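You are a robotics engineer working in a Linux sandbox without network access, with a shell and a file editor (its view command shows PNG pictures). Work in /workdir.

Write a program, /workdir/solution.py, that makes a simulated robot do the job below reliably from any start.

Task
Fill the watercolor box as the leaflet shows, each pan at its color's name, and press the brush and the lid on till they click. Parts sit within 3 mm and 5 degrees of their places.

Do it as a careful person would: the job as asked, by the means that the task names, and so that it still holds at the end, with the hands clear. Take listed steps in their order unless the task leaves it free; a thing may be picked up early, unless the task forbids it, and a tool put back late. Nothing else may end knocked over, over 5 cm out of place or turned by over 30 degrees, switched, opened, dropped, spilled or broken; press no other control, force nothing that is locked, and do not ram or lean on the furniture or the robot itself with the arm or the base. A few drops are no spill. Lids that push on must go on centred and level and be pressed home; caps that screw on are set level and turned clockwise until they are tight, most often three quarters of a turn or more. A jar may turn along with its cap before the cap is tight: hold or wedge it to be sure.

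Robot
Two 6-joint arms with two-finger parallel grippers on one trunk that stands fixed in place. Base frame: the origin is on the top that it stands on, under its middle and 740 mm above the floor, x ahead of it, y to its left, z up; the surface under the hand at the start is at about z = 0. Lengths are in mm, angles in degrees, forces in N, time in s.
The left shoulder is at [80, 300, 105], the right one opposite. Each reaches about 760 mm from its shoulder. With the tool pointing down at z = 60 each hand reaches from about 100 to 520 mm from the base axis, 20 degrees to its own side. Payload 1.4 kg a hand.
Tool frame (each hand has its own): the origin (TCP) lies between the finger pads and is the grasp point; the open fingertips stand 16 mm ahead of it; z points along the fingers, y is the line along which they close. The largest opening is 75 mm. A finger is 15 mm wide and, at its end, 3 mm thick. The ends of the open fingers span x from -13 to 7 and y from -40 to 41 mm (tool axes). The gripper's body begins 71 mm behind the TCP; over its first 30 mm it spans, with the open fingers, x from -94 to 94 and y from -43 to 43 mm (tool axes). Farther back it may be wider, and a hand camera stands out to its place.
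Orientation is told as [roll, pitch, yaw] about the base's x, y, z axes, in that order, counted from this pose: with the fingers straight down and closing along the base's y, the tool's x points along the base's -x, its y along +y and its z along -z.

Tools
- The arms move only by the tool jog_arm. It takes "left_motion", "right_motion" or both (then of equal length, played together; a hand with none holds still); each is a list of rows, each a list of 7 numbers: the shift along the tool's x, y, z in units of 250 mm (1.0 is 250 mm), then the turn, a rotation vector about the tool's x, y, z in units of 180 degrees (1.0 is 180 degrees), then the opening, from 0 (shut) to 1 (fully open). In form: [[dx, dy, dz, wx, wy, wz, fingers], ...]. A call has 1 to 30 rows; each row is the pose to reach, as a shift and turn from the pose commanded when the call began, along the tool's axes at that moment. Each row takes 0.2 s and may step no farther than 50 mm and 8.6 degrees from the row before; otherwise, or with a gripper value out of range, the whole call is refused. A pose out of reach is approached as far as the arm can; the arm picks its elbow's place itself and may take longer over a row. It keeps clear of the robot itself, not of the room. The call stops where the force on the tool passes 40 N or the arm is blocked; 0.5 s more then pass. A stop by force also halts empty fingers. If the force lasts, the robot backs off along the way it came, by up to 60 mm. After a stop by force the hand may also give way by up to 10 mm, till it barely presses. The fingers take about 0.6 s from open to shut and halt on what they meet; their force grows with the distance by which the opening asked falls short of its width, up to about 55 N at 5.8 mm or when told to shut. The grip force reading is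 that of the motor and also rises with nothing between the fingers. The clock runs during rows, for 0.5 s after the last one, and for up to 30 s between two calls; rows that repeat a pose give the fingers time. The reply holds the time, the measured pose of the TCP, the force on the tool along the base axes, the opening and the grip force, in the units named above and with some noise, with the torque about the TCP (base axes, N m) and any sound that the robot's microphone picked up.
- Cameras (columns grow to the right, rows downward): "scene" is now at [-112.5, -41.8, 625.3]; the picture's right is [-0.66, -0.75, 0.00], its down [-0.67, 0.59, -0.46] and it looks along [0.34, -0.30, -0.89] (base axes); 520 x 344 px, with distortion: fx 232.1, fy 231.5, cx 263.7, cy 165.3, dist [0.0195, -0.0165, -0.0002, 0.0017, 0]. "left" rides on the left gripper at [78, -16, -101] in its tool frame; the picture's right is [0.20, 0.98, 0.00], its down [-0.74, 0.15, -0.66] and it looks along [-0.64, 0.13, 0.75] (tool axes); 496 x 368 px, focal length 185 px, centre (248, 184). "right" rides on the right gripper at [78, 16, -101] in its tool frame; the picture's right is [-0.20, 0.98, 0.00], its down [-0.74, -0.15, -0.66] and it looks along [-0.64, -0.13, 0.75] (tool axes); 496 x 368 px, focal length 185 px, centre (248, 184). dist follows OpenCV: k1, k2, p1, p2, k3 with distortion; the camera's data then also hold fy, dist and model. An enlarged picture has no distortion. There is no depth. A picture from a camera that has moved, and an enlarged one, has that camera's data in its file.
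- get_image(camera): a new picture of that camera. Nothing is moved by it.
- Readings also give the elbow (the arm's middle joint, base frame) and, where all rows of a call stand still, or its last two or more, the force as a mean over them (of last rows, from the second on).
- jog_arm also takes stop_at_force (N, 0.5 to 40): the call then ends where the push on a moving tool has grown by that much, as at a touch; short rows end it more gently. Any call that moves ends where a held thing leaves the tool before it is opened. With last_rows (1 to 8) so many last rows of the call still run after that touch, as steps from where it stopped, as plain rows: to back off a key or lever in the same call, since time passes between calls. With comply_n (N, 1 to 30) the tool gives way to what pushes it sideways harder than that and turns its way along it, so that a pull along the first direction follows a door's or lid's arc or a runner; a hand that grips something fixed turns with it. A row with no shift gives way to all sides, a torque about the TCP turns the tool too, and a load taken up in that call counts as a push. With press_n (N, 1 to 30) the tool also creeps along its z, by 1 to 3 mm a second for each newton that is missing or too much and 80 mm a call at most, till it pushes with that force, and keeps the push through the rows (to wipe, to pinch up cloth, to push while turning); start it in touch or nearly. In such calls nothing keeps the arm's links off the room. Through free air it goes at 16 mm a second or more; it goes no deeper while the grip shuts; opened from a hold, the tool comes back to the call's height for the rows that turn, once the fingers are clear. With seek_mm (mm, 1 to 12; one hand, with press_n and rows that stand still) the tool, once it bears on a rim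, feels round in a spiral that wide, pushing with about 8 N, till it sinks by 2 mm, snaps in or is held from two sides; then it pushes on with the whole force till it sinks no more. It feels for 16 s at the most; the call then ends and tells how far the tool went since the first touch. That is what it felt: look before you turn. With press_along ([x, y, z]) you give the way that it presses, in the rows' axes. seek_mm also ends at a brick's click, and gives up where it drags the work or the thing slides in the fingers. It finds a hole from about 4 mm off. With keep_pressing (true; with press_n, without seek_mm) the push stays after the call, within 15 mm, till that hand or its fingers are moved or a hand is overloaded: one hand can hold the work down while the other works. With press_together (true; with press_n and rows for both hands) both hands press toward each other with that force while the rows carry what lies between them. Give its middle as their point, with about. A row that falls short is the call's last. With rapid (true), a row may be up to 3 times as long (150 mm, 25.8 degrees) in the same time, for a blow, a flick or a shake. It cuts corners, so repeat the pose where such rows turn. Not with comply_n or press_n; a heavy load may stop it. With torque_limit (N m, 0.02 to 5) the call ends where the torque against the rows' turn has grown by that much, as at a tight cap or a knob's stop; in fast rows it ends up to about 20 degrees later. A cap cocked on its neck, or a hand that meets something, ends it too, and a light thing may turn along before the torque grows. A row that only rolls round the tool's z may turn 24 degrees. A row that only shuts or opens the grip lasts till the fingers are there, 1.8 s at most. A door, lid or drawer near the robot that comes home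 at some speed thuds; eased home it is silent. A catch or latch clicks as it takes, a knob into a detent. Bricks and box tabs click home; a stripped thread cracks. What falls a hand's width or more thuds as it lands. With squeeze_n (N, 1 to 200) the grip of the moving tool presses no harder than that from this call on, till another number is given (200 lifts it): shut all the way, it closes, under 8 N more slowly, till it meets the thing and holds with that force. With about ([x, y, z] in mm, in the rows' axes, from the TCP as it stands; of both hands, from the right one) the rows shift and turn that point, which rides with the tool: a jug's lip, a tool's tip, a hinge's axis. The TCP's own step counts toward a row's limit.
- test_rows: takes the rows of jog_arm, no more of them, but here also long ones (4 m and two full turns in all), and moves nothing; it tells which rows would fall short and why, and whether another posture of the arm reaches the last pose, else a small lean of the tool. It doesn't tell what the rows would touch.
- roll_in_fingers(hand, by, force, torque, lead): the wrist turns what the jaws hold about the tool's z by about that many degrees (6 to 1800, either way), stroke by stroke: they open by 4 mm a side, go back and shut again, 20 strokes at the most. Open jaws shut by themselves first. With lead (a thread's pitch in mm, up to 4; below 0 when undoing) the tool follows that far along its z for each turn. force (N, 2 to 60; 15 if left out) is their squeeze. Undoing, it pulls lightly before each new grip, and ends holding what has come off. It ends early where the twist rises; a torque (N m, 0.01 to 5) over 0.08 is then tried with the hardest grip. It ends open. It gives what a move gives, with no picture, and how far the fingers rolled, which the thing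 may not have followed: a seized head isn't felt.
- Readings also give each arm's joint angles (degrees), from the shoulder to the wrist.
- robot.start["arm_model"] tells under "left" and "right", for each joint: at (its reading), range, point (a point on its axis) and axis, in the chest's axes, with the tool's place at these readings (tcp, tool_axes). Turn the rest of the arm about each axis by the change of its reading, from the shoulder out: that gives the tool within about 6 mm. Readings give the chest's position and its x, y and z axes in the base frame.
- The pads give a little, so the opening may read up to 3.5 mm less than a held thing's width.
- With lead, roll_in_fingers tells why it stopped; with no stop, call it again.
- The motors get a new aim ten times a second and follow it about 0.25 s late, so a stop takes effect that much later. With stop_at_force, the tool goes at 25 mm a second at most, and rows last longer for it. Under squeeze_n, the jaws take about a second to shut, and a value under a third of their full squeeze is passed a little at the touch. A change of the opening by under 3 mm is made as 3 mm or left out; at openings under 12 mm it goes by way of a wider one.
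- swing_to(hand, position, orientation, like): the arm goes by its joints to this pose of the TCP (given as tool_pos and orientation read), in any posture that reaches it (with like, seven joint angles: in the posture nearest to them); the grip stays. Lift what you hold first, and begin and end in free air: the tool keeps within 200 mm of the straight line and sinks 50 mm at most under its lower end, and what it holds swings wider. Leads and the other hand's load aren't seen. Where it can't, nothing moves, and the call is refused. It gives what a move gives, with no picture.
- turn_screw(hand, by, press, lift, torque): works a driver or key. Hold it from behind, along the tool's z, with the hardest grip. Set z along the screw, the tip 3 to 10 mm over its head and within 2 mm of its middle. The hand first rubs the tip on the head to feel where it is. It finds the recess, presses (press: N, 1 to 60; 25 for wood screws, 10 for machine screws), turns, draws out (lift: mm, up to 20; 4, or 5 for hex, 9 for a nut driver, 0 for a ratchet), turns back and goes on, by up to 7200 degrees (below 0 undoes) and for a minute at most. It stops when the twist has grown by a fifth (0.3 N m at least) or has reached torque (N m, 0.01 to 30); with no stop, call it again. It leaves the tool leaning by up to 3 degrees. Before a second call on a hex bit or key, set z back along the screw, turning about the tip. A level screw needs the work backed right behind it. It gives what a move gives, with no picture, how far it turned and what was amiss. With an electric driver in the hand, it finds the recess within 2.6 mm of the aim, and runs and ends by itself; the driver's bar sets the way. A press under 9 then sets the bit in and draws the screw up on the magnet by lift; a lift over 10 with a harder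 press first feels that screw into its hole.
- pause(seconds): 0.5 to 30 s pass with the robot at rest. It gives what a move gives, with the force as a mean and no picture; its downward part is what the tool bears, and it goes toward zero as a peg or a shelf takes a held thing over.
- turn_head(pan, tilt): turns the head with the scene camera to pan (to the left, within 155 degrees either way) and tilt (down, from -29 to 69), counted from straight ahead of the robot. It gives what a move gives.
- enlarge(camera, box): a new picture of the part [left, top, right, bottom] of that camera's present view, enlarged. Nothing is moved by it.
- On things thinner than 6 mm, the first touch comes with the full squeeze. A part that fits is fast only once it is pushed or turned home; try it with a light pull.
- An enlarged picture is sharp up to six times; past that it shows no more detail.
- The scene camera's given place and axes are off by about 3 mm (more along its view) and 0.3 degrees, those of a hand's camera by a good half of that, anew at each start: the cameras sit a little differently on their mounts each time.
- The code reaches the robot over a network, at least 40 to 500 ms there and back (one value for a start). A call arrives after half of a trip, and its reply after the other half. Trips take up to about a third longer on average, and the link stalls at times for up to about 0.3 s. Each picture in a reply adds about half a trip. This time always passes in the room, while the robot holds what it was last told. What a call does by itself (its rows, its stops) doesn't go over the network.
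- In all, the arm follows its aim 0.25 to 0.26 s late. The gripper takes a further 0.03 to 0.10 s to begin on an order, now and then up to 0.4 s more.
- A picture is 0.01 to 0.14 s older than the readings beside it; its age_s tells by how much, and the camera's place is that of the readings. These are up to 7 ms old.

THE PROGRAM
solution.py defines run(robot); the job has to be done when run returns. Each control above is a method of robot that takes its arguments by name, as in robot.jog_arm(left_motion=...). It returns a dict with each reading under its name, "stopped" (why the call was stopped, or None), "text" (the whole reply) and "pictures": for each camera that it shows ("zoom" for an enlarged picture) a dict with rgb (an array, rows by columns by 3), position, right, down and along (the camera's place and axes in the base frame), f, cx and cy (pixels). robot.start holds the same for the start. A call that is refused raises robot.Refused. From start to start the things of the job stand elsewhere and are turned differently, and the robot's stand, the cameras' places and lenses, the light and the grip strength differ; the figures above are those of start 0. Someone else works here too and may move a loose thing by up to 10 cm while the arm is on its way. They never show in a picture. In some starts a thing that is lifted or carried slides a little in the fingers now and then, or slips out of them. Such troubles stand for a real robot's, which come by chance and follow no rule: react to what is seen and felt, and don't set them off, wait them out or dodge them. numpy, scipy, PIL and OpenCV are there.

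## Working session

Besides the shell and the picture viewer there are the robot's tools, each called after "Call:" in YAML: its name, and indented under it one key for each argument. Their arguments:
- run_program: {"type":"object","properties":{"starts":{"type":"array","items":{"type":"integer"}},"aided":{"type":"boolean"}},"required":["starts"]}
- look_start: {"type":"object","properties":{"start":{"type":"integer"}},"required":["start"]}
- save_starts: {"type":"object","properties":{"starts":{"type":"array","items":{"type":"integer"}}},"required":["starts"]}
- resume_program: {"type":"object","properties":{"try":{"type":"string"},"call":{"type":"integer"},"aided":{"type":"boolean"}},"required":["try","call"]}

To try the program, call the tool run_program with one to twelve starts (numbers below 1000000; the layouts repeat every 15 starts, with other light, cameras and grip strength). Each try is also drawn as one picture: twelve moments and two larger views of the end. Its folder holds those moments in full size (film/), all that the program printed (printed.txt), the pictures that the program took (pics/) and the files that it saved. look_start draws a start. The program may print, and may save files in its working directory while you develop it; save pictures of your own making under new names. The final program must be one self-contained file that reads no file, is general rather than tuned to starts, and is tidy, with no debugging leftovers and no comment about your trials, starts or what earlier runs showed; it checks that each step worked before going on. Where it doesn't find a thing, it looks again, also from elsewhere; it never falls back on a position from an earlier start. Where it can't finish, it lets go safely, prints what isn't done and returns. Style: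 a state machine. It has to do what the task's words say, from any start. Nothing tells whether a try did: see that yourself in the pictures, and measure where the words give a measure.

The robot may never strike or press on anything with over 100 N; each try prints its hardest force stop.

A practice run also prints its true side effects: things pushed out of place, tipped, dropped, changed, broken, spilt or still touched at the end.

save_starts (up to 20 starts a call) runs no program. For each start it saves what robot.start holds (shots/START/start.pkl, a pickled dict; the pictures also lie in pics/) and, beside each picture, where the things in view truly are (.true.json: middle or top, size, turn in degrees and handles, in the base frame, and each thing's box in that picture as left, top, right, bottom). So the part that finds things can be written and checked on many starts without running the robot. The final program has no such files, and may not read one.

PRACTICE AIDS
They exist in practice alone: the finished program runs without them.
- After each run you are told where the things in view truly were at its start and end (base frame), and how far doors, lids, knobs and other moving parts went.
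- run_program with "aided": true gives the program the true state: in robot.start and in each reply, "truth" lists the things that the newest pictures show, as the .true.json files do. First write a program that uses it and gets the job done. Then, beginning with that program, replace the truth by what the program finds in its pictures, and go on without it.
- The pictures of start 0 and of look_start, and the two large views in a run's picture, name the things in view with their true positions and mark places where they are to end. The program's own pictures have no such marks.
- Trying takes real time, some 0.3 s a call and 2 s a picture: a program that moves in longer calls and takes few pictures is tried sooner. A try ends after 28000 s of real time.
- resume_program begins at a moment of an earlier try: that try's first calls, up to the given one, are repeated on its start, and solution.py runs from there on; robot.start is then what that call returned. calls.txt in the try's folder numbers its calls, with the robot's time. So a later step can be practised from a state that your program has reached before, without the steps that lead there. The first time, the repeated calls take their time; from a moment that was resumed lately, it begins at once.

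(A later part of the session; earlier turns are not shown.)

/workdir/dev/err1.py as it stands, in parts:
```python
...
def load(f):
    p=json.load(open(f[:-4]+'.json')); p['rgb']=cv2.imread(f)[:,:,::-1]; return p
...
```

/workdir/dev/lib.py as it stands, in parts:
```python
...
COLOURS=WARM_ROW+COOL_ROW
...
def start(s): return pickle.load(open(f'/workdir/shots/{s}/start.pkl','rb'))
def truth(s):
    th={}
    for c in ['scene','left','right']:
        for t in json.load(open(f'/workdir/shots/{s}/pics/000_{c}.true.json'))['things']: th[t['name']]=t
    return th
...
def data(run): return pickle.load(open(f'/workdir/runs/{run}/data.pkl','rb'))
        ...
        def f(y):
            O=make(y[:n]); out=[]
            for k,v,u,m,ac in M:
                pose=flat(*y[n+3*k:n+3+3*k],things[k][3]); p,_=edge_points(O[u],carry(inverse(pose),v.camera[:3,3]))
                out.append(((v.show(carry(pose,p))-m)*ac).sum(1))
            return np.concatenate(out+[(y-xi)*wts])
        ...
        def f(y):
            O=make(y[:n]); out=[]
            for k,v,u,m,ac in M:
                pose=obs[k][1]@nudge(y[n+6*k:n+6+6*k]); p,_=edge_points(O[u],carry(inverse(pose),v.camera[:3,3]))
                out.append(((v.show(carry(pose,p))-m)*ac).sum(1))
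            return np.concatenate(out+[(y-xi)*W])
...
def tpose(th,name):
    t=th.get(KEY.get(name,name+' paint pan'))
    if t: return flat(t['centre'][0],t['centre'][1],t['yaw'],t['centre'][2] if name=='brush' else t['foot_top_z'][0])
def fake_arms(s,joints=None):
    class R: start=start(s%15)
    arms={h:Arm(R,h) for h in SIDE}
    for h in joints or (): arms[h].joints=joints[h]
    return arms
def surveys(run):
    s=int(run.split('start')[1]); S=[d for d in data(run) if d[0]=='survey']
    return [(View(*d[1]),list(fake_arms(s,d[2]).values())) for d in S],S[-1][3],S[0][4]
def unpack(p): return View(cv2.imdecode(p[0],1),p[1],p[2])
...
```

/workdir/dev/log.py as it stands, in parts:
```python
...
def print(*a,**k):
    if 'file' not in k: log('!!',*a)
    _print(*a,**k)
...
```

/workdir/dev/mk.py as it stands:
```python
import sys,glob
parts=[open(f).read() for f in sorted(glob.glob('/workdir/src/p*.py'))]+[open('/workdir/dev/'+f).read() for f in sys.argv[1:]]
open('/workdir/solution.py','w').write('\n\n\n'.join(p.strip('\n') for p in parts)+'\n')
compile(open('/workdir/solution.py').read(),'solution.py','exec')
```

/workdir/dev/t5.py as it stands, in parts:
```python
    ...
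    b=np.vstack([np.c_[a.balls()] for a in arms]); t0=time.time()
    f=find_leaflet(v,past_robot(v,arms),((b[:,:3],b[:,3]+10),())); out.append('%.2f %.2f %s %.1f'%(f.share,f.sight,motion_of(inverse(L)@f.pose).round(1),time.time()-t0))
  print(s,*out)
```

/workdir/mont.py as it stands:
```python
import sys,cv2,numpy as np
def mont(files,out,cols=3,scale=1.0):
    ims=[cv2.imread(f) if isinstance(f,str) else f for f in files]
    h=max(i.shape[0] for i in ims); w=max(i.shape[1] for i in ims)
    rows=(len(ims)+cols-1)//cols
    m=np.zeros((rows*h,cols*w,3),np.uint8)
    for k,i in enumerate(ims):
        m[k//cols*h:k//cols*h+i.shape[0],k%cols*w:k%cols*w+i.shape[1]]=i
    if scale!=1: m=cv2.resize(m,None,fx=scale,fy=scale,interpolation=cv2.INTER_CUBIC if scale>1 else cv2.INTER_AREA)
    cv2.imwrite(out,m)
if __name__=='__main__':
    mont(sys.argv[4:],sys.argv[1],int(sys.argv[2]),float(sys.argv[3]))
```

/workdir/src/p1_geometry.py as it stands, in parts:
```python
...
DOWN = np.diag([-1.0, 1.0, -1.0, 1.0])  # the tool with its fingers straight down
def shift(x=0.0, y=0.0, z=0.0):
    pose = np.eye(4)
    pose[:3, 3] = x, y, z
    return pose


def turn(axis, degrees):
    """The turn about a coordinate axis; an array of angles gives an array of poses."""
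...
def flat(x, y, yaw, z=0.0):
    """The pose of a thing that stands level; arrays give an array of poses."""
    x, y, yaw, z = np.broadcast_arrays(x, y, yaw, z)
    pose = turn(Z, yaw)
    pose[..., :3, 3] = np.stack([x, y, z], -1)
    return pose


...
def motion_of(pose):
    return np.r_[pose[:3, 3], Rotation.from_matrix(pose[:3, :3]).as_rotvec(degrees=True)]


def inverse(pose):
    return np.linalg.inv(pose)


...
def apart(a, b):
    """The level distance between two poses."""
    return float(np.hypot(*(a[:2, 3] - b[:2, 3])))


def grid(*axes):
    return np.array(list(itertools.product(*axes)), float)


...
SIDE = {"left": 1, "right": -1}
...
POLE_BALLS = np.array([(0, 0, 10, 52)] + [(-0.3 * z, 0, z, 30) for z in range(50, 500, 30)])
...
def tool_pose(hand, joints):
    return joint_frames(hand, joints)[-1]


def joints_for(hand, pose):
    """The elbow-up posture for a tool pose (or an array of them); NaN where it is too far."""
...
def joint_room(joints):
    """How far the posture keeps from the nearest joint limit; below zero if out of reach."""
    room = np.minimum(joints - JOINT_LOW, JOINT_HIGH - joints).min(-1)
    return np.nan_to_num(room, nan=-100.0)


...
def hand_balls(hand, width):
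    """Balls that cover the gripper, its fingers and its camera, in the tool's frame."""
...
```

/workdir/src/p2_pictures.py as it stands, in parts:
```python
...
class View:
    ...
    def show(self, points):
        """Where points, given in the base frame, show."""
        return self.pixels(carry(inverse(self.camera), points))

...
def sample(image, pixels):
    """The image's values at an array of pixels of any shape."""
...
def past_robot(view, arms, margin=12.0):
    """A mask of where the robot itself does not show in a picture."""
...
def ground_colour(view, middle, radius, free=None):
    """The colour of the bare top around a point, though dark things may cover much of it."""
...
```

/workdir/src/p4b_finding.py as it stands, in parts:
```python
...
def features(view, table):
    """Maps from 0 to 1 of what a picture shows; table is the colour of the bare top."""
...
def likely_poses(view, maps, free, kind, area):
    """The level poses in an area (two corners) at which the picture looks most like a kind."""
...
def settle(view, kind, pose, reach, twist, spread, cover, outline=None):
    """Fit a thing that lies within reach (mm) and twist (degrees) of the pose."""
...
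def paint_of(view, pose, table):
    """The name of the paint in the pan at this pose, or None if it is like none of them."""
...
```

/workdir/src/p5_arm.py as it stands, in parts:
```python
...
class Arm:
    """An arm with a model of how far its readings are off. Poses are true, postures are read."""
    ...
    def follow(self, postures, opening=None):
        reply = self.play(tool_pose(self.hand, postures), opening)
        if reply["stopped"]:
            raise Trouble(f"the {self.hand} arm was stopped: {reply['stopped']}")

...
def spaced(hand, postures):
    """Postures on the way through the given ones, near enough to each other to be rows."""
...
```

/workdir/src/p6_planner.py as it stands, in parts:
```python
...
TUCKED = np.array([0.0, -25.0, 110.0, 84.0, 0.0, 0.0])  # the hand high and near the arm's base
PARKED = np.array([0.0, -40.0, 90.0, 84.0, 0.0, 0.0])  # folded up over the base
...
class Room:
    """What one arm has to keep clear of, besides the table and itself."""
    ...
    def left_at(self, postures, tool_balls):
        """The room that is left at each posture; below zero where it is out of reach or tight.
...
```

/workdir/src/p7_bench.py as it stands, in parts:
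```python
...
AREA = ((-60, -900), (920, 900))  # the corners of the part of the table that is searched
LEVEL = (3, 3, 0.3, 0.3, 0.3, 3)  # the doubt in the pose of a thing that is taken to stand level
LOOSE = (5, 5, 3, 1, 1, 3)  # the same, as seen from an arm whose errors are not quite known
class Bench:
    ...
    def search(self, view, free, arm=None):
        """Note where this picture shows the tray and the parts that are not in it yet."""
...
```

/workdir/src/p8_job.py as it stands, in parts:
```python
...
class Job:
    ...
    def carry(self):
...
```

```bash
cd /workdir/dev; cat > t.py <<'E'
from lib import *
# paints in overviews
for s in (1,2,9,0,5,11,13,14):
    D=[d for d in data(f'019_start{s}') if d[1]=='scene'][:1]
    for d in D:
        v=unpack(d[2]); arms=list(fake_arms(s,d[3]).values()); free=past_robot(v,arms)
        table=ground_colour(v,(300,0),240,free); th=truth(s); maps=features(v,table)
        cands=likely_poses(v,maps,free,'pan',AREA)
        print(s,table)
        for n in ('yellow','orange'):
            T=tpose(th,n); f=settle(v,'pan',T,5,5,LEVEL,(None,()))
            px=v.show(carry(f.pose, grid(np.linspace(-7, 7, 5), np.linspace(-12, 12, 7), (14,))))
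            print('  ',n,T[:2,3],'share %.2f'%f.share,'free',sample(free,px).mean(),np.sqrt(np.median(sample(v.rgb,px),0)/table),np.median(sample(v.rgb,px),0),paint_of(v,f.pose,table),'cand',[i for i,c in enumerate(cands) if apart(c,T)<8])
E
python3 t.py
```

```text
1 [172. 164. 154.]
   yellow [248.   9.] share 0.60 free 1.0 [1.22 1.23 0.88] [254. 250. 119.] None cand [5]
   orange [467. -32.] share 0.71 free 1.0 [1.21 1.02 0.79] [251. 171.  96.] orange cand [8]
2 [179. 173. 164.]
   yellow [235. -24.] share 0.57 free 1.0 [1.19 1.21 0.95] [254. 252. 148.] None cand [5]
   orange [328. -46.] share 0.75 free 1.0 [1.19 1.03 0.86] [253. 183. 120.] brown cand [2]
9 [133. 138. 137.]
   yellow [244.  15.] share 0.55 free 1.0 [1.33 1.25 0.71] [234. 215.  69.] yellow cand []
   orange [169.  24.] share 0.87 free 1.0 [1.31 0.98 0.66] [227. 132.  59.] orange cand [6]
0 [152. 149. 145.]
   yellow [185.  10.] share 0.61 free 1.0 [1.29 1.26 0.81] [254. 238.  96.] yellow cand [9]
   orange [109. -27.] share 0.63 free 1.0 [1.29 1.02 0.75] [253. 156.  82.] orange cand [7]
5 [146. 143. 139.]
   yellow [339. 223.] share 0.70 free 1.0 [1.31 1.25 0.59] [252. 225.  49.] yellow cand [6]
   orange [218. 371.] share 0.72 free 1.0 [1.31 1.01 0.63] [250. 145.  55.] orange cand [4]
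11 [135. 133. 131.]
   yellow [227. -57.] share 0.70 free 1.0 [1.33 1.24 0.69] [238. 205.  62.] yellow cand [5]
   orange [ 82. -42.] share 0.74 free 1.0 [1.32 1.02 0.75] [236. 138.  73.] orange cand [6]
13 [142. 141. 140.]
   yellow [ 285. -143.] share 0.60 free 1.0 [1.3  1.21 0.66] [240. 208.  61.] yellow cand [3]
   orange [123.   8.] share 0.80 free 1.0 [1.3  1.01 0.74] [240. 144.  77.] orange cand [5]
14 [121. 124. 122.]
   yellow [244. -25.] share 0.58 free 1.0 [1.36 1.26 0.66] [225. 196.  53.] yellow cand [5]
   orange [147. -43.] share 0.75 free 1.0 [1.35 1.   0.71] [219. 125.  61.] orange cand [1]
```

```bash
cd /workdir; grep -i -B6 -A2 "snap" runs/011_start3/printed.txt | cut -c1-170 | head -24; cd dev; cat > t.py <<'E'
from lib import *
out=[]
def take(v,T,table,n,tag,reach):
    f=settle(v,'pan',T,reach,5,LEVEL if tag[0]=='s' else LOOSE,(None,()))
    px=v.show(carry(f.pose, grid(np.linspace(-7, 7, 5), np.linspace(-12, 12, 7), (14,))))
    if f.share>0.5: out.append((tag,n,np.median(sample(v.rgb,px),0),table,f.share))
    return px
for run in sorted(glob.glob('/workdir/runs/014_*')):
    run=run.split('/')[-1]; s=int(run.split('start')[1]); S,th,_=surveys(run)
    v,arms=S[-1]; free=past_robot(v,arms); table=ground_colour(v,(300,0),240,free); th=truth(s%15)
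    for n in COLOURS:
        T=tpose(th,n)
        if T is not None and sample(free,v.show(T[None,:3,3]))[0]: take(v,T,table,n,'s%d'%s,5)
for s in (1,2,9,0,5,11,13,14):
    D=data(f'019_start{s}'); th=truth(s)
    for d in [d for d in D if d[1]=='scene'][:2]:
        v=unpack(d[2]); arms=list(fake_arms(s,d[3]).values()); free=past_robot(v,arms); table=ground_colour(v,(300,0),240,free)
        for n in COLOURS:
            T=tpose(d[4],n)
            if T is not None and sample(free,v.show(T[None,:3,3]))[0]: take(v,T,table,n,'s%d'%s,5)
    seen=set()
    for d in D:
        if d[1]!='scene' and d[5] is None and 500<d[2][1][0]<600:
            for n,T in d[6].items():
                if n in COLOURS and n not in seen and T is not None and T[2,3]<3:
                    seen.add(n); v=unpack(d[2]); take(v,T,ground_colour(v,T[:3,3],50),n,'h%d'%s,10)
pickle.dump(out,open('paints.pkl','wb')); print(len(out))
for n in ('yellow','orange','brown','red','black'):
    print(n,' '.join('%s:%d,%d,%d/%d'%(o[0],*o[2],o[3].mean()) for o in out if o[1]==n)[:900])
E
python3 t.py
```

```text
{'name': 'clear lid', 'centre': [242.0, -249.0, 54.0], 'size': [261.0, 141.0, 60.0], 'yaw': -83.0, 'tilt': 1, 'foot_top_z': [23.0, 86.0]}
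  over 0.67 [ 0.49 -0.46  9.99 -0.03 -0.28  0.42] F [0.5 1.3 0. ] true [ 1.6 -4.2  9.8]
{'name': 'clear lid', 'centre': [243.0, -249.0, 50.0], 'size': [261.0, 141.0, 60.0], 'yaw': -83.0, 'tilt': 1, 'foot_top_z': [18.0, 81.0]}
[]
  down 0.71 [-1.84  0.34  4.19  0.1   0.26 -0.05] F [0.5 0.1 0.4] true [-0.4 -4.   5.8]
{'name': 'clear lid', 'centre': [243.0, -251.0, 44.0], 'size': [261.0, 141.0, 60.0], 'yaw': -83.0, 'tilt': 0, 'foot_top_z': [14.0, 74.0]}
['the right tool went since the first touch: [-4.0, 0.2, -6.0]', 'heard: snap', 'stopped in row 3 (right hand): it sank and bears again, or is held from two sides; the co
  seek 0.69 [-2.38  3.96 -2.06 -0.03  1.16 -0.58] F [-2.7 -2.5  0.6] true [ 0.   0.  -0.2]
{'name': 'clear lid', 'centre': [239.0, -251.0, 38.0], 'size': [261.0, 141.0, 60.0], 'yaw': -84.0, 'tilt': 0, 'foot_top_z': [8.0, 68.0]}
324
yellow s15:238,206,62/133 s16:172,163,64/105 s17:247,216,91/137 s18:255,213,56/138 s20:223,202,58/127 s22:228,216,101/141 s23:254,219,60/130 s25:254,233,97/152 s27:250,223,82/140 s28:246,210,62/135 s1:254,250,119/163 s1:254,252,121/167 s2:254,252,148/172 s2:253,252,147/171 s9:234,215,69/136 s9:230,203,53/127 h9:181,143,19/103 s0:254,238,96/148 s0:254,225,77/148 h0:197,162,27/113 s5:252,225,49/142 s5:252,221,49/143 h5:152,131,21/93 s11:238,205,62/133 s11:236,202,57/131 h11:186,150,26/108 s13:240,208,61/141 s13:244,215,72/137 h13:197,163,43/122 s14:225,196,53/122 s14:220,188,46/119 h14:189,155,24/107
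orange s15:235,136,69/133 s16:170,105,51/105 s17:244,148,85/137 s18:254,133,58/138 s20:216,125,51/127 s22:227,147,89/141 s23:250,131,56/130 s25:251,154,80/152 s27:248,148,77/140 s28:240,136,66/135 s1:251,171,96/163 s1:251,170,94/167 h1:218,124,73/138 s2:253,183,120/172 s2:253,182,119/171 h2:233,115,35/144 s9:227,132,59/136 s9:225,129,58/127 h9:180,87,26/104 s0:253,156,82/148 s0:253,146,74/148 h0:229,119,41/129 s5:250,145,55/142 s5:251,142,59/143 h5:172,94,39/106 s11:236,138,73/133 s11:231,133,68/131 h11:160,79,26/82 s13:240,144,77/141 s13:236,138,71/137 h13:185,93,31/109 s14:219,125,61/122 s14:212,120,60/119 h14:167,83,26/95
brown s15:121,85,66/133 s16:91,71,61/105 s17:140,106,86/137 s18:136,94,75/138 s20:104,77,62/127 s22:137,104,85/141 s23:121,82,62/130 s25:149,113,90/152 s27:135,92,70/140 s28:127,85,63/135 s1:165,119,95/163 s1:167,121,95/167 h1:121,81,58/148 s2:162,117,92/172 s2:167,124,98/171 h2:106,66,45/133 h9:86,59,47/90 s0:137,93,69/148 s0:137,93,71/148 h0:102,69,49/127 s5:136,96,75/142 s5:123,88,67/143 s11:126,91,72/133 s11:123,89,72/131 h11:89,60,45/103 s13:125,88,69/141 s13:126,90,70/137 h13:89,60,43/113 s14:103,76,61/122 s14:108,80,64/119 h14:82,54,38/106
red s15:207,58,63/133 s16:150,61,68/105 s17:218,92,90/137 s18:231,55,57/138 s19:250,98,101/154 s20:190,52,58/127 s22:214,85,88/141 s23:234,52,56/130 s25:233,85,85/152 s28:217,54,56/135 s1:254,108,105/163 s1:253,109,105/167 h1:172,48,49/116 s2:252,112,111/172 s2:253,111,110/171 h2:201,64,66/136 s9:221,61,67/136 s9:195,50,55/127 h9:139,28,32/93 s0:241,69,73/148 s0:234,65,69/148 h0:179,46,50/119 s5:238,65,68/142 s5:228,62,65/143 h5:130,35,41/93 s11:216,53,59/133 s11:210,51,56/131 h11:139,29,32/94 s13:229,62,68/141 s13:210,54,59/137 h13:159,35,40/107 s14:194,49,54/122 s14:188,46,50/119 h14:132,25,27/86
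black s15:55,54,54/133 s16:53,55,59/105 s17:97,92,87/137 s18:56,49,48/138 s20:45,45,47/127 s22:88,87,86/141 s23:59,53,52/130 s25:84,83,79/152 s27:61,57,56/140 s28:57,52,50/135 s1:98,91,85/163 s1:109,101,94/167 h1:63,59,56/121 s2:113,106,102/172 s2:111,104,99/171 h2:73,68,67/141 s9:53,54,56/136 s9:49,50,51/127 s0:58,56,55/148 s0:63,58,59/148 h0:52,52,50/131 s5:57,55,55/142 s5:55,52,52/143 h5:35,37,41/97 s11:49,49,48/133 s11:48,46,46/131 h11:58,54,53/107 s13:52,49,49/141 s13:58,56,55/137 h13:49,48,47/120 s14:46,46,46/122 s14:49,49,49/119 h14:37,35,34/102
```

```bash
cd /workdir/dev; cat > t.py <<'E'
from lib import *
O=pickle.load(open('paints.pkl','rb'))
def model(A,k,g,t): return np.minimum(t*(k*A+g)**(1/2.2),254)
AA={}
for n in COLOURS:
    S=[o for o in O if o[1]==n]; C=np.array([o[2] for o in S],float); T=np.array([o[3] for o in S],float); m=len(S)
    def f(x): 
        A=abs(x[:3]); k=x[3:3+m,None]; g=abs(x[3+m:,None])
        return np.r_[((model(A,k,g,T)-C)/T.mean(1,keepdims=True)).ravel()*30,(k[:,0]-1)*3,g[:,0]*3]
    r=least_squares(f,np.r_[np.median((C/T)**2.2,0),np.ones(m),np.zeros(m)+.05],loss='soft_l1'); x=r.x
    AA[n]=abs(x[:3]); print(n,AA[n],'k',np.percentile(x[3:3+m],[0,10,90,100]),'g',np.percentile(abs(x[3+m:]),[0,50,90,100]))
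V=grid((0.75,0.87,1,1.13,1.27),(0,0.04,0.1,0.17,0.25,0.35))
A=np.array(list(AA.values())); res=[]
for o in O:
    e=np.minimum(o[3]*(A[:,None]*V[:,:1]+V[:,1:])**0.4545,254)
    d=(np.linalg.norm(e-o[2],axis=-1)/o[3].mean()).min(1); i=COLOURS.index(o[1]); w=np.delete(d,i).min()
    res.append((d[i],w))
    if d[i]>0.12 or w<d[i]+0.08: print(o[0],o[1],o[2],o[3],'%.2f %.2f'%(d[i],w),COLOURS[np.argsort(d)[0]],COLOURS[np.argsort(d)[1]])
print(np.percentile(res,[50,90,99],axis=0))
E
python3 t.py
```

```text
yellow [3.41 2.47 0.12] k [0.81 0.91 1.09 1.15] g [0.   0.06 0.2  0.21]
orange [3.25 0.87 0.11] k [0.75 0.9  1.08 1.13] g [0.   0.1  0.24 0.26]
red [2.53 0.07 0.1 ] k [0.78 0.88 1.09 1.24] g [0.   0.09 0.31 0.35]
pink [3.15 0.38 1.14] k [0.71 0.82 1.14 1.24] g [0.   0.13 0.32 0.41]
purple [0.72 0.2  1.53] k [0.73 0.82 1.08 1.15] g [0.   0.07 0.19 0.26]
blue [0.11 0.44 2.13] k [0.74 0.86 1.14 1.31] g [0.   0.05 0.18 0.32]
teal [0.07 1.52 1.5 ] k [0.79 0.84 1.1  1.3 ] g [0.   0.04 0.2  0.3 ]
green [0.16 1.41 0.26] k [0.63 0.83 1.1  1.22] g [0.   0.06 0.21 0.26]
brown [0.73 0.32 0.17] k [0.94 0.94 1.04 1.05] g [0.   0.06 0.14 0.17]
black [0.11 0.1  0.11] k [0.96 0.98 1.02 1.03] g [0.   0.03 0.22 0.3 ]
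s2 yellow [254. 252. 148.] [179. 173. 164.] 0.16 0.32 yellow orange
s2 yellow [253. 252. 147.] [179. 172. 164.] 0.16 0.33 yellow orange
h9 yellow [181. 143.  19.] [106. 102. 101.] 0.18 0.46 yellow orange
h0 yellow [197. 162.  27.] [116. 114. 110.] 0.12 0.46 yellow orange
h5 yellow [152. 131.  21.] [88. 94. 97.] 0.17 0.44 yellow orange
h14 yellow [189. 155.  24.] [110. 108. 103.] 0.15 0.47 yellow orange
[[0.03 0.42]
 [0.05 0.52]
 [0.16 0.55]]/workdir/dev/t.py:3: RuntimeWarning: invalid value encountered in power
  def model(A,k,g,t): return np.minimum(t*(k*A+g)**(1/2.2),254)
```

```bash
cd /workdir; cat dev/feas.py; for s in 0 5 9; do echo == $s; grep -n -B4 -m2 "no hand\|did not get" runs/019_start$s/log.txt | cut -c1-190; done
```

```text
from lib import *
LF=pickle.load(open('leaflets.pkl','rb'))
def layout(s):
    th=truth(s); parts=job_parts()
    for p in parts:
        p.pose=tpose(th,p.name)
    by={p.name:p for p in parts}
    if s==5: by['purple'].pose=flat(109,385,20)
    if s==10: by['brush'].pose=flat(495,129,5,17)
    L=LF[s]; L=L[0] if isinstance(L,tuple) else L
    if np.shape(L)!=(4,4): L=flat(*L[:3])
    return parts,tpose(th,'tray'),L,fake_arms(s)
def room_of(arm,arms,parts,tray,L,skip=None):
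    B=blocks_of('tray',tray)+blocks_of('leaflet',L)
    for p in parts:
        if p.pose is not None and p is not skip: B+=blocks_of(p.kind,p.pose)
    o=[a for a in arms.values() if a is not arm][0].balls()
    return Room(arm,B,(np.vstack([o[0],POLE_BALLS[:,:3]]),np.r_[o[1],POLE_BALLS[:,3]]))
if __name__=='__main__':
  for s in range(15):
    parts,tray,L,arms=layout(s); out=[]
    for a in arms.values():
        t0=time.time(); r=room_of(a,arms,parts,tray,L); b=hand_balls(a.hand,75)
        w=r.route(PARKED,b,30); out.append(f'{r.left_at([a.joints,PARKED],b).round()} {None if w is None else len(w)} {time.time()-t0:.1f}s'); a.joints=PARKED
    t0=time.time()
    for p in parts:
        if p.pose is None: out.append(p.name+'?'); continue
        c={}
        for a in arms.values():
            r=room_of(a,arms,parts,tray,L,p); A=grip_costs(r,p.kind,p.pose,12,1).min(1); B=grip_costs(r,p.kind,tray@p.seat,4,.3).min(1); G=np.array([g.cost for g in grips(p.kind)])
            c[a.hand[0]]=((A+B+G).min(),(A+G).min(),(B+G).min())
        h=min(c,key=lambda h:c[h][0])
        out.append(f'{p.name[:3]}:{h}{c[h][0]:.0f}' if np.isfinite(c[h][0]) else f'{p.name[:3]}:X'+str({h:np.round(v[1:]).tolist() for h,v in c.items()}))
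        p.pose=tray@p.seat
    print(s,*out,f'{time.time()-t0:.0f}s')
== 0
292- 273   555   tray 0.84/0.64/1 [ 0.4 -0.6  0.4 -0.3  0.2 -0. ]
293- 274   555   seated True 1.00/1.00/2 [ 0.4 -0.3 -0.3  0.3  0.5 -0. ] [ 0.   0.  -0.2] true [262.0, -323.0, 15.0] yaw 90.0 tilt 0 z [8.0, 22.0]
294- 274   555 CHOOSE black right
295- 274   555 PREPARE vial right
296: 274   555 !! vial: no hand gets at it
297- 274   555 RECOVER vial right
298- 274   555 CHOOSE vial right
299- 274   555 PREPARE vial right
300: 274   555 !! vial: no hand gets at it
== 5
161- 167   331 REACH purple left
162- 169   343   go left True [ 82.  -8. 131.  71.   5. -16.]
163- 170   343   see True 1.00/1.00/2 (107,387,0.0|10) (108,386,0.9|10) true [109.0, 385.0, 7.0] yaw -170.0 tilt 0 z [0.0, 14.0]
164- 170   343 GRASP purple left
165: 172   346 !! purple: the fingers did not get down beside it
--
170- 172   346 REACH purple left
171- 173   350   go left True [ 82.  -8. 131.  71.   5. -16.]
172- 174   350   see True 1.00/1.00/2 (108,386,0.9|10) (108,386,0.7|10) true [109.0, 385.0, 7.0] yaw -170.0 tilt 0 z [0.0, 14.0]
173- 174   350 GRASP purple left
174: 176   353 !! purple: the fingers did not get down beside it
== 9
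506- 505   842 REACH brush right
507- 507   850   go right True [ 28.  30.  87.  73.  18. -66.]
508- 508   850   see True 0.77/1.00/4 (391,-227,7.7|-87) (391,-216,6.4|-87) true [398.0, -221.0, 17.0] yaw -87.0 tilt 0 z [12.0, 22.0]
509- 508   850 PREPARE brush right
510: 508   850 !! brush: no hand gets at it
511- 508   850 RECOVER brush right
512- 508   850 CHOOSE brush right
513- 508   850 PREPARE brush right
514: 508   850 !! brush: no hand gets at it
```

```bash
cd /workdir; sed -n '172,174p' runs/019_start5/calls.txt | cut -c1-300; grep -n "plan" runs/019_start5/log.txt | sed -n '8,12p' | cut -c1-150; grep -B7 -m1 "did not get" runs/019_start1/log.txt | cut -c1-190;  grep -B7 -m1 "did not get" runs/019_start14/log.txt | cut -c1-190; grep -B7 -m1 "did not get" runs/019_start2/log.txt | cut -c1-190; cd dev; python3 feas.py 2>&1 | cut -c1-330
```

```text
172 346.0 s jog_arm
173 350.1 s jog_arm
174 350.5 s enlarge
187: 180   359   plan left cost 7.8 w 24 lean 20 tip [0.  0.  9.2] spot (360,160,0.0|120)
196: 184   366   plan left cost 7.8 w 24 lean 20 tip [0.  0.  9.2] spot (360,160,0.0|120)
205: 188   373   plan left cost 7.8 w 24 lean 20 tip [0.  0.  9.2] spot (360,160,0.0|120)
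214: 192   380   plan left cost 1.3 w 24 lean 0 tip [0.  0.  7.3] spot None
271: 222   412   plan left cost 2.0 w 36 lean 0 tip [0.  0.  7.3] spot None
 524  1437 CHOOSE yellow left
 524  1437 PREPARE red left
 524  1437   plan left cost 2.1 w 36 lean 10 tip [0.  0.  8.3] spot None
 524  1437 REACH red left
 525  1467   go left True [-83.   3. 112.  55.   8.  41.]
 526  1467   see True 1.00/1.00/2 (96,11,0.0|53) (92,8,-0.5|53) true [98.0, 9.0, 7.0] yaw 53.0 tilt 0 z [0.0, 14.0]
 526  1467 GRASP red left
 528  1471 !! red: the fingers did not get down beside it
 382   672 CHOOSE dish right
 382   672 PREPARE cup right
 382   672   plan right cost 0.1 w 38 lean 0 tip [ 0.  0. 12.] spot None
 382   672 REACH cup right
 384   681   go right True [ 80. -26. 138.  69.  -1. -85.]
 385   681   see True 0.75/1.00/2 (129,-161,0.0|-0) (128,-161,-0.2|-0) true [128.0, -163.0, 14.0] yaw -53.0 tilt 0 z [0.0, 28.0]
 385   681 GRASP cup right
 387   686 !! cup: the fingers did not get down beside it
 872  2043   see True 0.71/1.00/4 (564,108,17.0|23) (574,106,20.4|24) true [566.0, 114.0, 17.0] yaw 23.0 tilt 0 z [12.0, 22.0]
 872  2043 PREPARE brush left
 872  2043   plan left cost 8.3 w 10 lean 35 tip [ 0.   0.  -1.8] spot None
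 872  2043 REACH brush left
 873  2046   go left True [-19.  26.  97.  12.  -6. -51.]
 874  2046   see True 0.78/1.00/4 (574,106,20.4|24) (573,108,22.9|24) true [566.0, 114.0, 17.0] yaw 23.0 tilt 0 z [12.0, 22.0]
 874  2046 GRASP brush left
 876  2050 !! brush: the fingers did not get down beside it
0 [44. 23.] 10 0.1s [44. 23.] 9 0.0s ora:r1 pin:r2 yel:r1 red:r1 pur:r1 tea:r1 bro:r1 blu:r1 gre:r1 bla:r1 via:r3 dis:r3 cup:r0 bru:r1 lid:r1 5s
1 [27. 23.] 9 0.0s [44. 23.] 9 0.0s ora:l5 pin:l5 yel:l1 red:l2 pur:X{'l': [2.0, 3.0], 'r': [0.0, inf]} tea:l1 bro:l4 blu:l1 gre:l2 bla:X{'l': [1.0, 3.0], 'r': [2.0, inf]} via:l4 dis:l7 cup:l6 bru:l2 lid:X{'l': [inf, 2.0], 'r': [inf, inf]} 4s
2 [-2. 23.] 19 0.4s [44. 23.] 9 0.0s ora:r5 pin:r4 yel:r7 red:r4 pur:r2 tea:r4 bro:r2 blu:r5 gre:r2 bla:r2 via:r3 dis:r9 cup:r4 bru:l6 lid:X{'l': [inf, inf], 'r': [inf, 2.0]} 3s
3 [44. 23.] 10 0.0s [44. 23.] 9 0.0s ora:r1 pin:r1 yel:r2 red:r4 pur:r1 tea:r1 bro:r1 blu:r2 gre:r1 bla:r1 via:r1 dis:r4 cup:r0 bru:r1 lid:r1 5s
4 [-18.  23.] 10 0.2s [44. 23.] 10 0.0s ora:r2 pin:r4 yel:r2 red:r4 pur:r5 tea:r2 bro:r2 blu:l4 gre:r2 bla:r4 via:r5 dis:r7 cup:r8 bru:r4 lid:X{'l': [inf, 8.0], 'r': [inf, 3.0]} 2s
5 [44. 23.] 15 0.0s [44. 23.] 9 0.0s ora:l1 pin:l1 yel:l2 red:l1 pur:X{'l': [3.0, 1.0], 'r': [inf, 2.0]} tea:l2 bro:X{'l': [6.0, 1.0], 'r': [inf, 2.0]} blu:l2 gre:l1 bla:l1 via:l1 dis:l1 cup:l0 bru:l1 lid:r1 3s
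6 [-11.  23.] 14 0.1s [44. 23.] 9 0.0s ora:r1 pin:r4 yel:r1 red:r2 pur:r2 tea:r2 bro:r3 blu:r5 gre:r3 bla:r4 via:r1 dis:r6 cup:r2 bru:r4 lid:X{'l': [inf, inf], 'r': [inf, 3.0]} 2s
7 [-3. 23.] 19 0.2s [44. 23.] 9 0.0s ora:r4 pin:r2 yel:r5 red:r4 pur:r11 tea:r6 bro:r4 blu:X{'l': [0.0, inf], 'r': [2.0, inf]} gre:r7 bla:r3 via:r1 dis:l3 cup:l2 bru:r3 lid:X{'l': [inf, inf], 'r': [inf, 3.0]} 2s
8 [44. 23.] 9 0.0s [44. 23.] 9 0.0s ora:r1 pin:r3 yel:r1 red:r2 pur:r1 tea:r1 bro:r1 blu:r2 gre:r1 bla:r1 via:r1 dis:r7 cup:r2 bru:r1 lid:r1 5s
9 [44. 23.] 9 0.0s [44. 23.] 9 0.0s ora:r1 pin:r2 yel:r2 red:r3 pur:r1 tea:r1 bro:r2 blu:l2 gre:r1 bla:r4 via:r1 dis:r3 cup:r0 bru:r1 lid:r1 5s
10 [44. 23.] 10 0.0s [44. 23.] 9 0.0s ora:X{'l': [inf, 4.0], 'r': [0.0, 4.0]} pin:r4 yel:X{'l': [1.0, inf], 'r': [0.0, 5.0]} red:r4 pur:r2 tea:l3 bro:r2 blu:r4 gre:r2 bla:r2 via:r3 dis:r4 cup:r0 bru:X{'l': [inf, 2.0], 'r': [inf, 2.0]} lid:X{'l': [inf, inf], 'r': [inf, 2.0]} 4s
11 [44. 23.] 9 0.0s [44. 23.] 9 0.0s ora:r3 pin:r1 yel:r1 red:l8 pur:r1 tea:r1 bro:r2 blu:r1 gre:r1 bla:r4 via:r1 dis:r2 cup:r0 bru:r1 lid:r1 4s
12 [44. 23.] 10 0.0s [44. 23.] 9 0.0s ora:r1 pin:r7 yel:r2 red:r3 pur:r1 tea:r1 bro:r1 blu:r2 gre:r1 bla:r1 via:r1 dis:X{'l': [0.0, inf], 'r': [inf, 1.0]} cup:r0 bru:r1 lid:r0 4s
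13 [44. 23.] 10 0.0s [44. 23.] 9 0.0s ora:r1 pin:r3 yel:r2 red:r8 pur:r2 tea:r1 bro:r1 blu:r2 gre:r1 bla:r1 via:X{'l': [6.0, inf], 'r': [4.0, 1.0]} dis:r3 cup:r0 bru:r1 lid:r3 3s
14 [44. 23.] 9 0.0s [44. 23.] 9 0.0s ora:r1 pin:r2 yel:r1 red:r2 pur:r1 tea:r1 bro:r1 blu:r1 gre:r1 bla:r1 via:r1 dis:r2 cup:r0 bru:r1 lid:r1 3s
```

```bash
cd /workdir/dev; cat > x7.py <<'E'
import pickle,time
def run(robot):
    t0=time.time(); rng=np.random.default_rng(int(abs(robot.start['right_tool_pos'][0])*1000)%9973)
    arms=[Arm(robot,h) for h in SIDE]; out=[]
    for arm in arms:
        up=arm.read_pose
        arm.follow(spaced(arm.hand,np.array([arm.joints,joints_for(arm.hand,shift(z=150)@up),PARKED])),45)
    while time.time()-t0<150:
        arm=arms[rng.integers(2)]; s=SIDE[arm.hand]
        if rng.random()<0.7:
            r=rng.uniform(70,190); a=np.radians(rng.uniform(-120,120)); p=(60+r*np.cos(a),300*s+r*np.sin(a))
        else: p=(rng.uniform(40,170),rng.uniform(-130,130))
        tool=flat(*p,rng.uniform(0,360),8)@turn(Y,rng.choice([0,0,10,-10,20,-20,30,-30]))@DOWN@shift(z=-16)
        q=joints_for(arm.hand,np.array([shift(z=z)@tool for z in (90,60,40,30,20,10,0)]))
        if joint_room(q).min()<2: continue
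        room=Room(arm,[],(POLE_BALLS[:,:3],POLE_BALLS[:,3])); left=room.left_at(q,hand_balls(arm.hand,45)[:12])
        if not -30<left[-1]<25: continue
        mid=np.r_[q[0][0],TUCKED[1:5],q[0][5]]
        way=np.vstack([np.linspace(arm.joints,mid,9)[1:],np.linspace(mid,q[0],5)[1:-1],q])
        rows=[[*(motion_of(inverse(arm.read_pose)@P)/((250,)*3+(180,)*3)).tolist(),0.6] for P in tool_pose(arm.hand,way)]
        try: r=robot.test_rows(**{arm.hand+'_motion':rows})
        except robot.Refused as e: out.append((arm.hand,q,left,'REF '+str(e))); continue
        out.append((arm.hand,q,left,r['text']))
    pickle.dump(out,open('tests.pkl','wb')); print(len(out))
E
python3 mk.py x7.py
```

```text
(no output)
```

Call:
run_program:
  starts: [3,8]

```text
start 3: the program crashed; ended at 0 s after 0 calls; force stops 0; side effects: none; picture: runs/020_start3/film.png
truly, at the start (base frame, mm): watercolor tray middle [239.0, -251.0, 14.0], turned -84.0 degrees; yellow paint pan middle [277.0, 25.0, 7.0], turned -158.0 degrees; orange paint pan middle [199.0, -62.0, 7.0], turned 176.0 degrees; red paint pan middle [385.0, 115.0, 7.0], turned 82.0 degrees; pink paint pan middle [109.0, 100.0, 7.0], turned -164.0 degrees; purple paint pan middle [171.0, 134.0, 7.0], turned -14.0 degrees; blue paint pan middle [435.0, -63.0, 7.0], turned -100.0 degrees; teal paint pan middle [336.0, -9.0, 7.0], turned -88.0 degrees; green paint pan middle [267.0, -58.0, 7.0], turned -100.0 degrees; brown paint pan middle [38.0, -114.0, 7.0], turned 83.0 degrees; black paint pan middle [420.0, 2.0, 7.0], turned 151.0 degrees; amber vial middle [92.0, -52.0, 15.0], turned -75.0 degrees; steel water cup middle [414.0, -133.0, 14.0], turned 164.0 degrees; square mixing dish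 middle [483.0, 35.0, 9.0], turned 108.0 degrees; travel brush middle [404.0, -401.0, 17.0], turned -84.0 degrees; clear lid middle [253.0, -592.0, 30.0], turned 90.0 degrees
truly, at the end (base frame, mm): watercolor tray middle [239.0, -251.0, 14.0], turned -84.0 degrees; yellow paint pan middle [277.0, 25.0, 7.0], turned -158.0 degrees; orange paint pan middle [199.0, -62.0, 7.0], turned 176.0 degrees; red paint pan middle [385.0, 115.0, 7.0], turned 82.0 degrees; pink paint pan middle [109.0, 100.0, 7.0], turned -164.0 degrees; purple paint pan middle [171.0, 134.0, 7.0], turned -14.0 degrees; blue paint pan middle [435.0, -63.0, 7.0], turned -100.0 degrees; teal paint pan middle [336.0, -9.0, 7.0], turned -88.0 degrees; green paint pan middle [267.0, -58.0, 7.0], turned -100.0 degrees; brown paint pan middle [38.0, -114.0, 7.0], turned 83.0 degrees; black paint pan middle [420.0, 2.0, 7.0], turned 151.0 degrees; amber vial middle [92.0, -52.0, 15.0], turned -75.0 degrees; steel water cup middle [414.0, -133.0, 14.0], turned 164.0 degrees; square mixing dish middle [483.0, 35.0, 9.0], turned 108.0 degrees; travel brush middle [404.0, -401.0, 17.0], turned -84.0 degrees; clear lid middle [253.0, -592.0, 30.0], turned 90.0 degrees
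  r = _umath_linalg.det(a, signature=signature)
Traceback (most recent call last):
  File "solution.py", line 1824, in run
    arm.follow(spaced(arm.hand,np.array([arm.joints,joints_for(arm.hand,shift(z=150)@up),PARKED])),45)
               ~~~~~~^^^^^^^^^^^^^^^^^^^^^^^^^^^^^^^^^^^^^^^^^^^^^^^^^^^^^^^^^^^^^^^^^^^^^^^^^^^^^
  File "solution.py", line 1048, in spaced
    moves = [motion_of(inverse(a) @ b) for a, b in zip(fine, fine[1:])]
             ~~~~~~~~~^^^^^^^^^^^^^^^^
  File "solution.py", line 64, in motion_of
    return np.r_[pose[:3, 3], Rotation.from_matrix(pose[:3, :3]).as_rotvec(degrees=True)]
                              ~~~~~~~~~~~~~~~~~~~~^^^^^^^^^^^^^^
  File "scipy/spatial/transform/_rotation.pyx", line 1159, in scipy.spatial.transform._rotation.Rotation.from_matrix
numpy.linalg.LinAlgError: SVD did not converge

start 8: the program crashed; ended at 0 s after 0 calls; force stops 0; side effects: none; picture: runs/020_start8/film.png
truly, at the start (base frame, mm): watercolor tray middle [284.0, -302.0, 14.0], turned -91.0 degrees; yellow paint pan middle [282.0, -38.0, 7.0], turned -173.0 degrees; orange paint pan middle [116.0, -61.0, 7.0], turned -113.0 degrees; red paint pan middle [384.0, 5.0, 7.0], turned 74.0 degrees; pink paint pan middle [342.0, 120.0, 7.0], turned 10.0 degrees; purple paint pan middle [227.0, 53.0, 7.0], turned -161.0 degrees; blue paint pan middle [444.0, -85.0, 7.0], turned -96.0 degrees; teal paint pan middle [374.0, -101.0, 7.0], turned -77.0 degrees; green paint pan middle [279.0, -131.0, 7.0], turned -105.0 degrees; brown paint pan middle [112.0, -154.0, 7.0], turned 110.0 degrees; black paint pan middle [400.0, -162.0, 7.0], turned -107.0 degrees; amber vial middle [326.0, -489.0, 15.0], turned 83.0 degrees; steel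 water cup middle [458.0, 15.0, 14.0], turned -119.0 degrees; square mixing dish middle [133.0, -243.0, 9.0], turned -96.0 degrees; travel brush middle [444.0, -300.0, 17.0], turned -91.0 degrees; clear lid middle [286.0, -628.0, 30.0], turned -6.0 degrees
truly, at the end (base frame, mm): watercolor tray middle [284.0, -302.0, 14.0], turned -91.0 degrees; yellow paint pan middle [282.0, -38.0, 7.0], turned -173.0 degrees; orange paint pan middle [116.0, -61.0, 7.0], turned -113.0 degrees; red paint pan middle [384.0, 5.0, 7.0], turned 74.0 degrees; pink paint pan middle [342.0, 120.0, 7.0], turned 10.0 degrees; purple paint pan middle [227.0, 53.0, 7.0], turned -161.0 degrees; blue paint pan middle [444.0, -85.0, 7.0], turned -96.0 degrees; teal paint pan middle [374.0, -101.0, 7.0], turned -77.0 degrees; green paint pan middle [279.0, -131.0, 7.0], turned -105.0 degrees; brown paint pan middle [112.0, -154.0, 7.0], turned 110.0 degrees; black paint pan middle [400.0, -162.0, 7.0], turned -107.0 degrees; amber vial middle [326.0, -489.0, 15.0], turned 83.0 degrees; steel water cup middle [458.0, 15.0, 14.0], turned -119.0 degrees; square mixing dish middle [133.0, -243.0, 9.0], turned -96.0 degrees; travel brush middle [444.0, -300.0, 17.0], turned -91.0 degrees; clear lid middle [286.0, -628.0, 30.0], turned -6.0 degrees
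  r = _umath_linalg.det(a, signature=signature)
Traceback (most recent call last):
  File "solution.py", line 1824, in run
    arm.follow(spaced(arm.hand,np.array([arm.joints,joints_for(arm.hand,shift(z=150)@up),PARKED])),45)
               ~~~~~~^^^^^^^^^^^^^^^^^^^^^^^^^^^^^^^^^^^^^^^^^^^^^^^^^^^^^^^^^^^^^^^^^^^^^^^^^^^^^
  File "solution.py", line 1048, in spaced
    moves = [motion_of(inverse(a) @ b) for a, b in zip(fine, fine[1:])]
             ~~~~~~~~~^^^^^^^^^^^^^^^^
  File "solution.py", line 64, in motion_of
    return np.r_[pose[:3, 3], Rotation.from_matrix(pose[:3, :3]).as_rotvec(degrees=True)]
                              ~~~~~~~~~~~~~~~~~~~~^^^^^^^^^^^^^^
  File "scipy/spatial/transform/_rotation.pyx", line 1159, in scipy.spatial.transform._rotation.Rotation.from_matrix
numpy.linalg.LinAlgError: SVD did not converge
```

```bash
cd /workdir/dev; sed -i 's/joints_for(arm.hand,shift(z=150)@up),PARKED/TUCKED,PARKED/' x7.py; python3 mk.py x7.py
```

```text
(no output)
```

Call:
run_program:
  starts: [3]
  aided: true

```text
start 3: the program ran to its end; ended at 29 s after 395 calls; force stops 0; side effects: none; picture: runs/021_start3/film.png
truly, at the start (base frame, mm): watercolor tray middle [239.0, -251.0, 14.0], turned -84.0 degrees; yellow paint pan middle [277.0, 25.0, 7.0], turned -158.0 degrees; orange paint pan middle [199.0, -62.0, 7.0], turned 176.0 degrees; red paint pan middle [385.0, 115.0, 7.0], turned 82.0 degrees; pink paint pan middle [109.0, 100.0, 7.0], turned -164.0 degrees; purple paint pan middle [171.0, 134.0, 7.0], turned -14.0 degrees; blue paint pan middle [435.0, -63.0, 7.0], turned -100.0 degrees; teal paint pan middle [336.0, -9.0, 7.0], turned -88.0 degrees; green paint pan middle [267.0, -58.0, 7.0],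 turned -100.0 degrees; brown paint pan middle [38.0, -114.0, 7.0], turned 83.0 degrees; black paint pan middle [420.0, 2.0, 7.0], turned 151.0 degrees; amber vial middle [92.0, -52.0, 15.0], turned -75.0 degrees; steel water cup middle [414.0, -133.0, 14.0], turned 164.0 degrees; square mixing dish middle [483.0, 35.0, 9.0], turned 108.0 degrees; travel brush middle [404.0, -401.0, 17.0], turned -84.0 degrees; clear lid middle [253.0, -592.0, 30.0], turned 90.0 degrees
truly, at the end (base frame, mm): watercolor tray middle [239.0, -251.0, 14.0], turned -84.0 degrees; yellow paint pan middle [277.0, 25.0, 7.0], turned -158.0 degrees; orange paint pan middle [199.0, -62.0, 7.0], turned 176.0 degrees; red paint pan middle [385.0, 115.0, 7.0], turned 82.0 degrees; pink paint pan middle [109.0, 100.0, 7.0], turned -164.0 degrees; purple paint pan middle [171.0, 134.0, 7.0], turned -14.0 degrees; blue paint pan middle [435.0, -63.0, 7.0], turned -100.0 degrees; teal paint pan middle [336.0, -9.0, 7.0], turned -88.0 degrees; green paint pan middle [267.0, -58.0, 7.0], turned -100.0 degrees; brown paint pan middle [38.0, -114.0, 7.0], turned 83.0 degrees; black paint pan middle [420.0, 2.0, 7.0], turned 151.0 degrees; amber vial middle [92.0, -52.0, 15.0], turned -75.0 degrees; steel water cup middle [414.0, -133.0, 14.0], turned 164.0 degrees; square mixing dish middle [483.0, 35.0, 9.0], turned 108.0 degrees; travel brush middle [404.0, -401.0, 17.0], turned -84.0 degrees; clear lid middle [253.0, -592.0, 30.0], turned 90.0 degrees
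393
```

```bash
cd /workdir/dev; cat > t.py <<'E'
from lib import *
import re,collections
O=pickle.load(open('/workdir/runs/021_start3/tests.pkl','rb'))
c=collections.Counter(re.sub(r'[-\d.]+','#',o[3])[:230] for o in O)
for k,n in c.most_common(7): print(n,repr(k))
print([o[3] for o in O if 'short' in o[3] and 'itself' in o[3]][:2])
E
python3 t.py
```

```text
177 'every row is in reach'
25 "left hand would fall short: row #, #, #, #, # (row #: the arm would meet the robot's body; short by # mm and # degrees; no clear posture reaches the last pose from here)"
18 "right hand would fall short: row #, #, #, #, # (row #: the arm would meet the robot's body; short by # mm and # degrees; no clear posture reaches the last pose from here)"
13 "left hand would fall short: row #, #, # (row #: the arm would meet the robot's body; short by # mm and # degrees; no clear posture reaches the last pose from here; it does with the tool turned by [#, #, #] degrees about the base a"
10 "right hand would fall short: row #, #, #, #, # (row #: the arm would meet the robot's body; short by # mm and # degrees; no clear posture reaches the last pose from here; it does with the tool turned by [#, #, #] degrees about the"
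9 "left hand would fall short: row #, #, #, #, #, #, # (row #: the arm would meet the robot's body; short by # mm and # degrees; no clear posture reaches the last pose from here; it does with the tool turned by [#, #, #] degrees abou"
8 'right hand would fall short: row # (row #: joint # at its end (# is at the shoulder); short by # mm and # degrees; another posture of the arm reaches the last pose)'
[]
```

```bash
cd /workdir/dev; cat > t.py <<'E'
from lib import *
import re
O=pickle.load(open('/workdir/runs/021_start3/tests.pkl','rb'))
R=[]
for hand,q,left,t in O:
    m=re.search(r'short: row ([\d, ]+) \(row (\d+): ([^;]+); short by (\d+)',t)
    rows=[int(x) for x in m.group(1).split(',')] if m else []
    if m and 'body' not in m.group(3): continue
    T=tool_pose(hand,q[-1]); near=np.hypot(T[0,3],T[1,3])<215
    R.append((hand,q,left[-1],18 in rows,near,T,rows,m and m.group(4)))
pickle.dump(R,open('selfc.pkl','wb'))
for near in (0,1):
    S=[r for r in R if r[4]==near]; print('near pole',near,len(S))
    for lo in range(-30,25,5):
        s=[r[3] for r in S if lo<=r[2]<lo+5]; print('  left',lo,len(s),sum(s))
    for r in S:
        if r[3] and r[2]>0: print('  bad',r[0],r[5][:2,3].round(),r[1][-1].round(),round(r[2]),r[6][0],r[7])
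E
python3 t.py
```

```text
near pole 0 215
  left -30 15 15
  left -25 10 10
  left -20 19 18
  left -15 22 14
  left -10 19 8
  left -5 21 9
  left 0 22 6
  left 5 14 3
  left 10 20 3
  left 15 27 3
  left 20 26 1
  bad left [165. 398.] [ 72. -25. 150.  58.  10. -77.] 8 18 9
  bad right [  45. -437.] [-83. -20. 144.  56.  -0. -44.] 18 15 6
  bad left [ 36. 435.] [ 87. -20. 144.  56.  -0.  43.] 18 16 8
  bad left [138. 188.] [-82. -19. 146.  58.  -9.  59.] 10 18 9
  bad left [ 73. 440.] [ 37.  -9. 150.  56. -25.  55.] 9 15 13
  bad left [128. 446.] [107.  -6. 147.  54.  27. -60.] 23 17 5
  bad right [ 142. -406.] [-71. -29. 149.  60.  -0.  79.] 2 17 4
  bad right [ 124. -398.] [-93. -12. 146.  61. -14.  42.] 1 14 5
  bad left [ 59. 435.] [ 85. -29. 148.  59.  10.  76.] 3 14 11
  bad right [  56. -435.] [-47.  -5. 146.  58.  23. -47.] 12 14 13
  bad right [  54. -424.] [-51.  -2. 144.  61.  20. -39.] 10 14 14
  bad left [ 37. 445.] [ 71. -21. 147.  57.  -9.  70.] 15 17 5
  bad left [ -9. 421.] [102. -26. 147.  58.  -0.  73.] 9 18 9
  bad right [ 184. -242.] [ 77. -14. 153.  56.  26. -58.] 1 15 9
  bad right [ 107. -427.] [-65. -37. 152.  53.  16.  52.] 0 17 12
  bad right [ 229. -320.] [-52. -34. 163.  48. -30.  98.] 1 12 5
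near pole 1 132
  left -30 7 7
  left -25 9 9
  left -20 8 8
  left -15 9 8
  left -10 14 13
  left -5 8 6
  left 0 12 9
  left 5 10 5
  left 10 13 5
  left 15 15 6
  left 20 27 4
  bad right [   8. -137.] [ 63. -17. 154.  49. -29.  78.] 22 15 6
  bad right [118. -22.] [ 87.  10. 117.  53.  -0. -70.] 7 16 9
  bad left [ 41. 165.] [-131.    6.  137.   63.  -18.   33.] 23 14 10
  bad left [ 84. 181.] [-63. -12. 141.  59.   4. -26.] 20 14 9
  bad right [   5. -166.] [ 96. -23. 146.  57.  -0.  71.] 15 18 5
  bad right [  35. -157.] [115. -21. 145.  56.  -0. -59.] 19 18 11
  bad right [  85. -174.] [ 46.  -8. 143.  60. -14.  42.] 14 14 12
  bad left [90. 18.] [-86.   7. 120.  46.   6.  39.] 7 16 6
  bad right [ 107. -161.] [116.  -7. 148.  56.  25. -55.] 16 15 11
  bad left [ 62. 175.] [-117.  -20.  147.   59.   -8.   54.] 1 14 11
  bad left [ 76. -45.] [-86.  12. 114.  35.   9.  26.] 25 18 5
  bad right [  55. -117.] [ 93.  -5. 133.  52.  -0.  -4.] 5 17 7
  bad right [   5. -177.] [100. -21. 145.  56.  -0.  47.] 13 17 9
  bad right [  29. -116.] [ 97. -15. 140.  46.   5.  28.] 18 18 4
  bad left [ 54. 165.] [-87. -37. 152.  52.  15.  49.] 0 16 12
  bad left [112.  37.] [-88.   7. 121.  52.  -0.  69.] 7 17 8
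  bad right [ 115. -175.] [ 85. -29. 149.  60.  -0. -83.] 3 15 4
  bad right [ 91. -77.] [ 89.   1. 127.  52.  -0. -41.] 2 17 8
  bad right [  47. -164.] [ 71. -15. 144.  58.  -8.  50.] 16 14 10
  bad left [ 86. 156.] [-62. -26. 148.  58.  -0. -84.] 13 18 13
  bad left [ 59. -27.] [-83.   7. 122.  35.  26.  57.] 0 14 24
  bad right [53. 52.] [ 89.  21. 102.  61.   9. 114.] 13 9 7
  bad right [ 86. -39.] [ 86.   3. 125.  45.  -6. -34.] 5 14 6
  bad right [67. -8.] [ 92.  -6. 137.  22.  12.  22.] 3 14 17
  bad left [51. 77.] [-90.   3. 125.  52.  -0. -11.] 8 15 11
  bad left [61. 55.] [-88.  -1. 128.  44.  -5. -33.] 18 17 12
  bad right [  92. -133.] [ 91.  10. 125.  64.   7. -19.] 3 18 8
  bad right [  20. -159.] [ 89. -25. 147.  58.  -0.  79.] 15 17 4
  bad right [60. 27.] [ 88.   9. 118.  37. -12. -37.] 6 14 10
```

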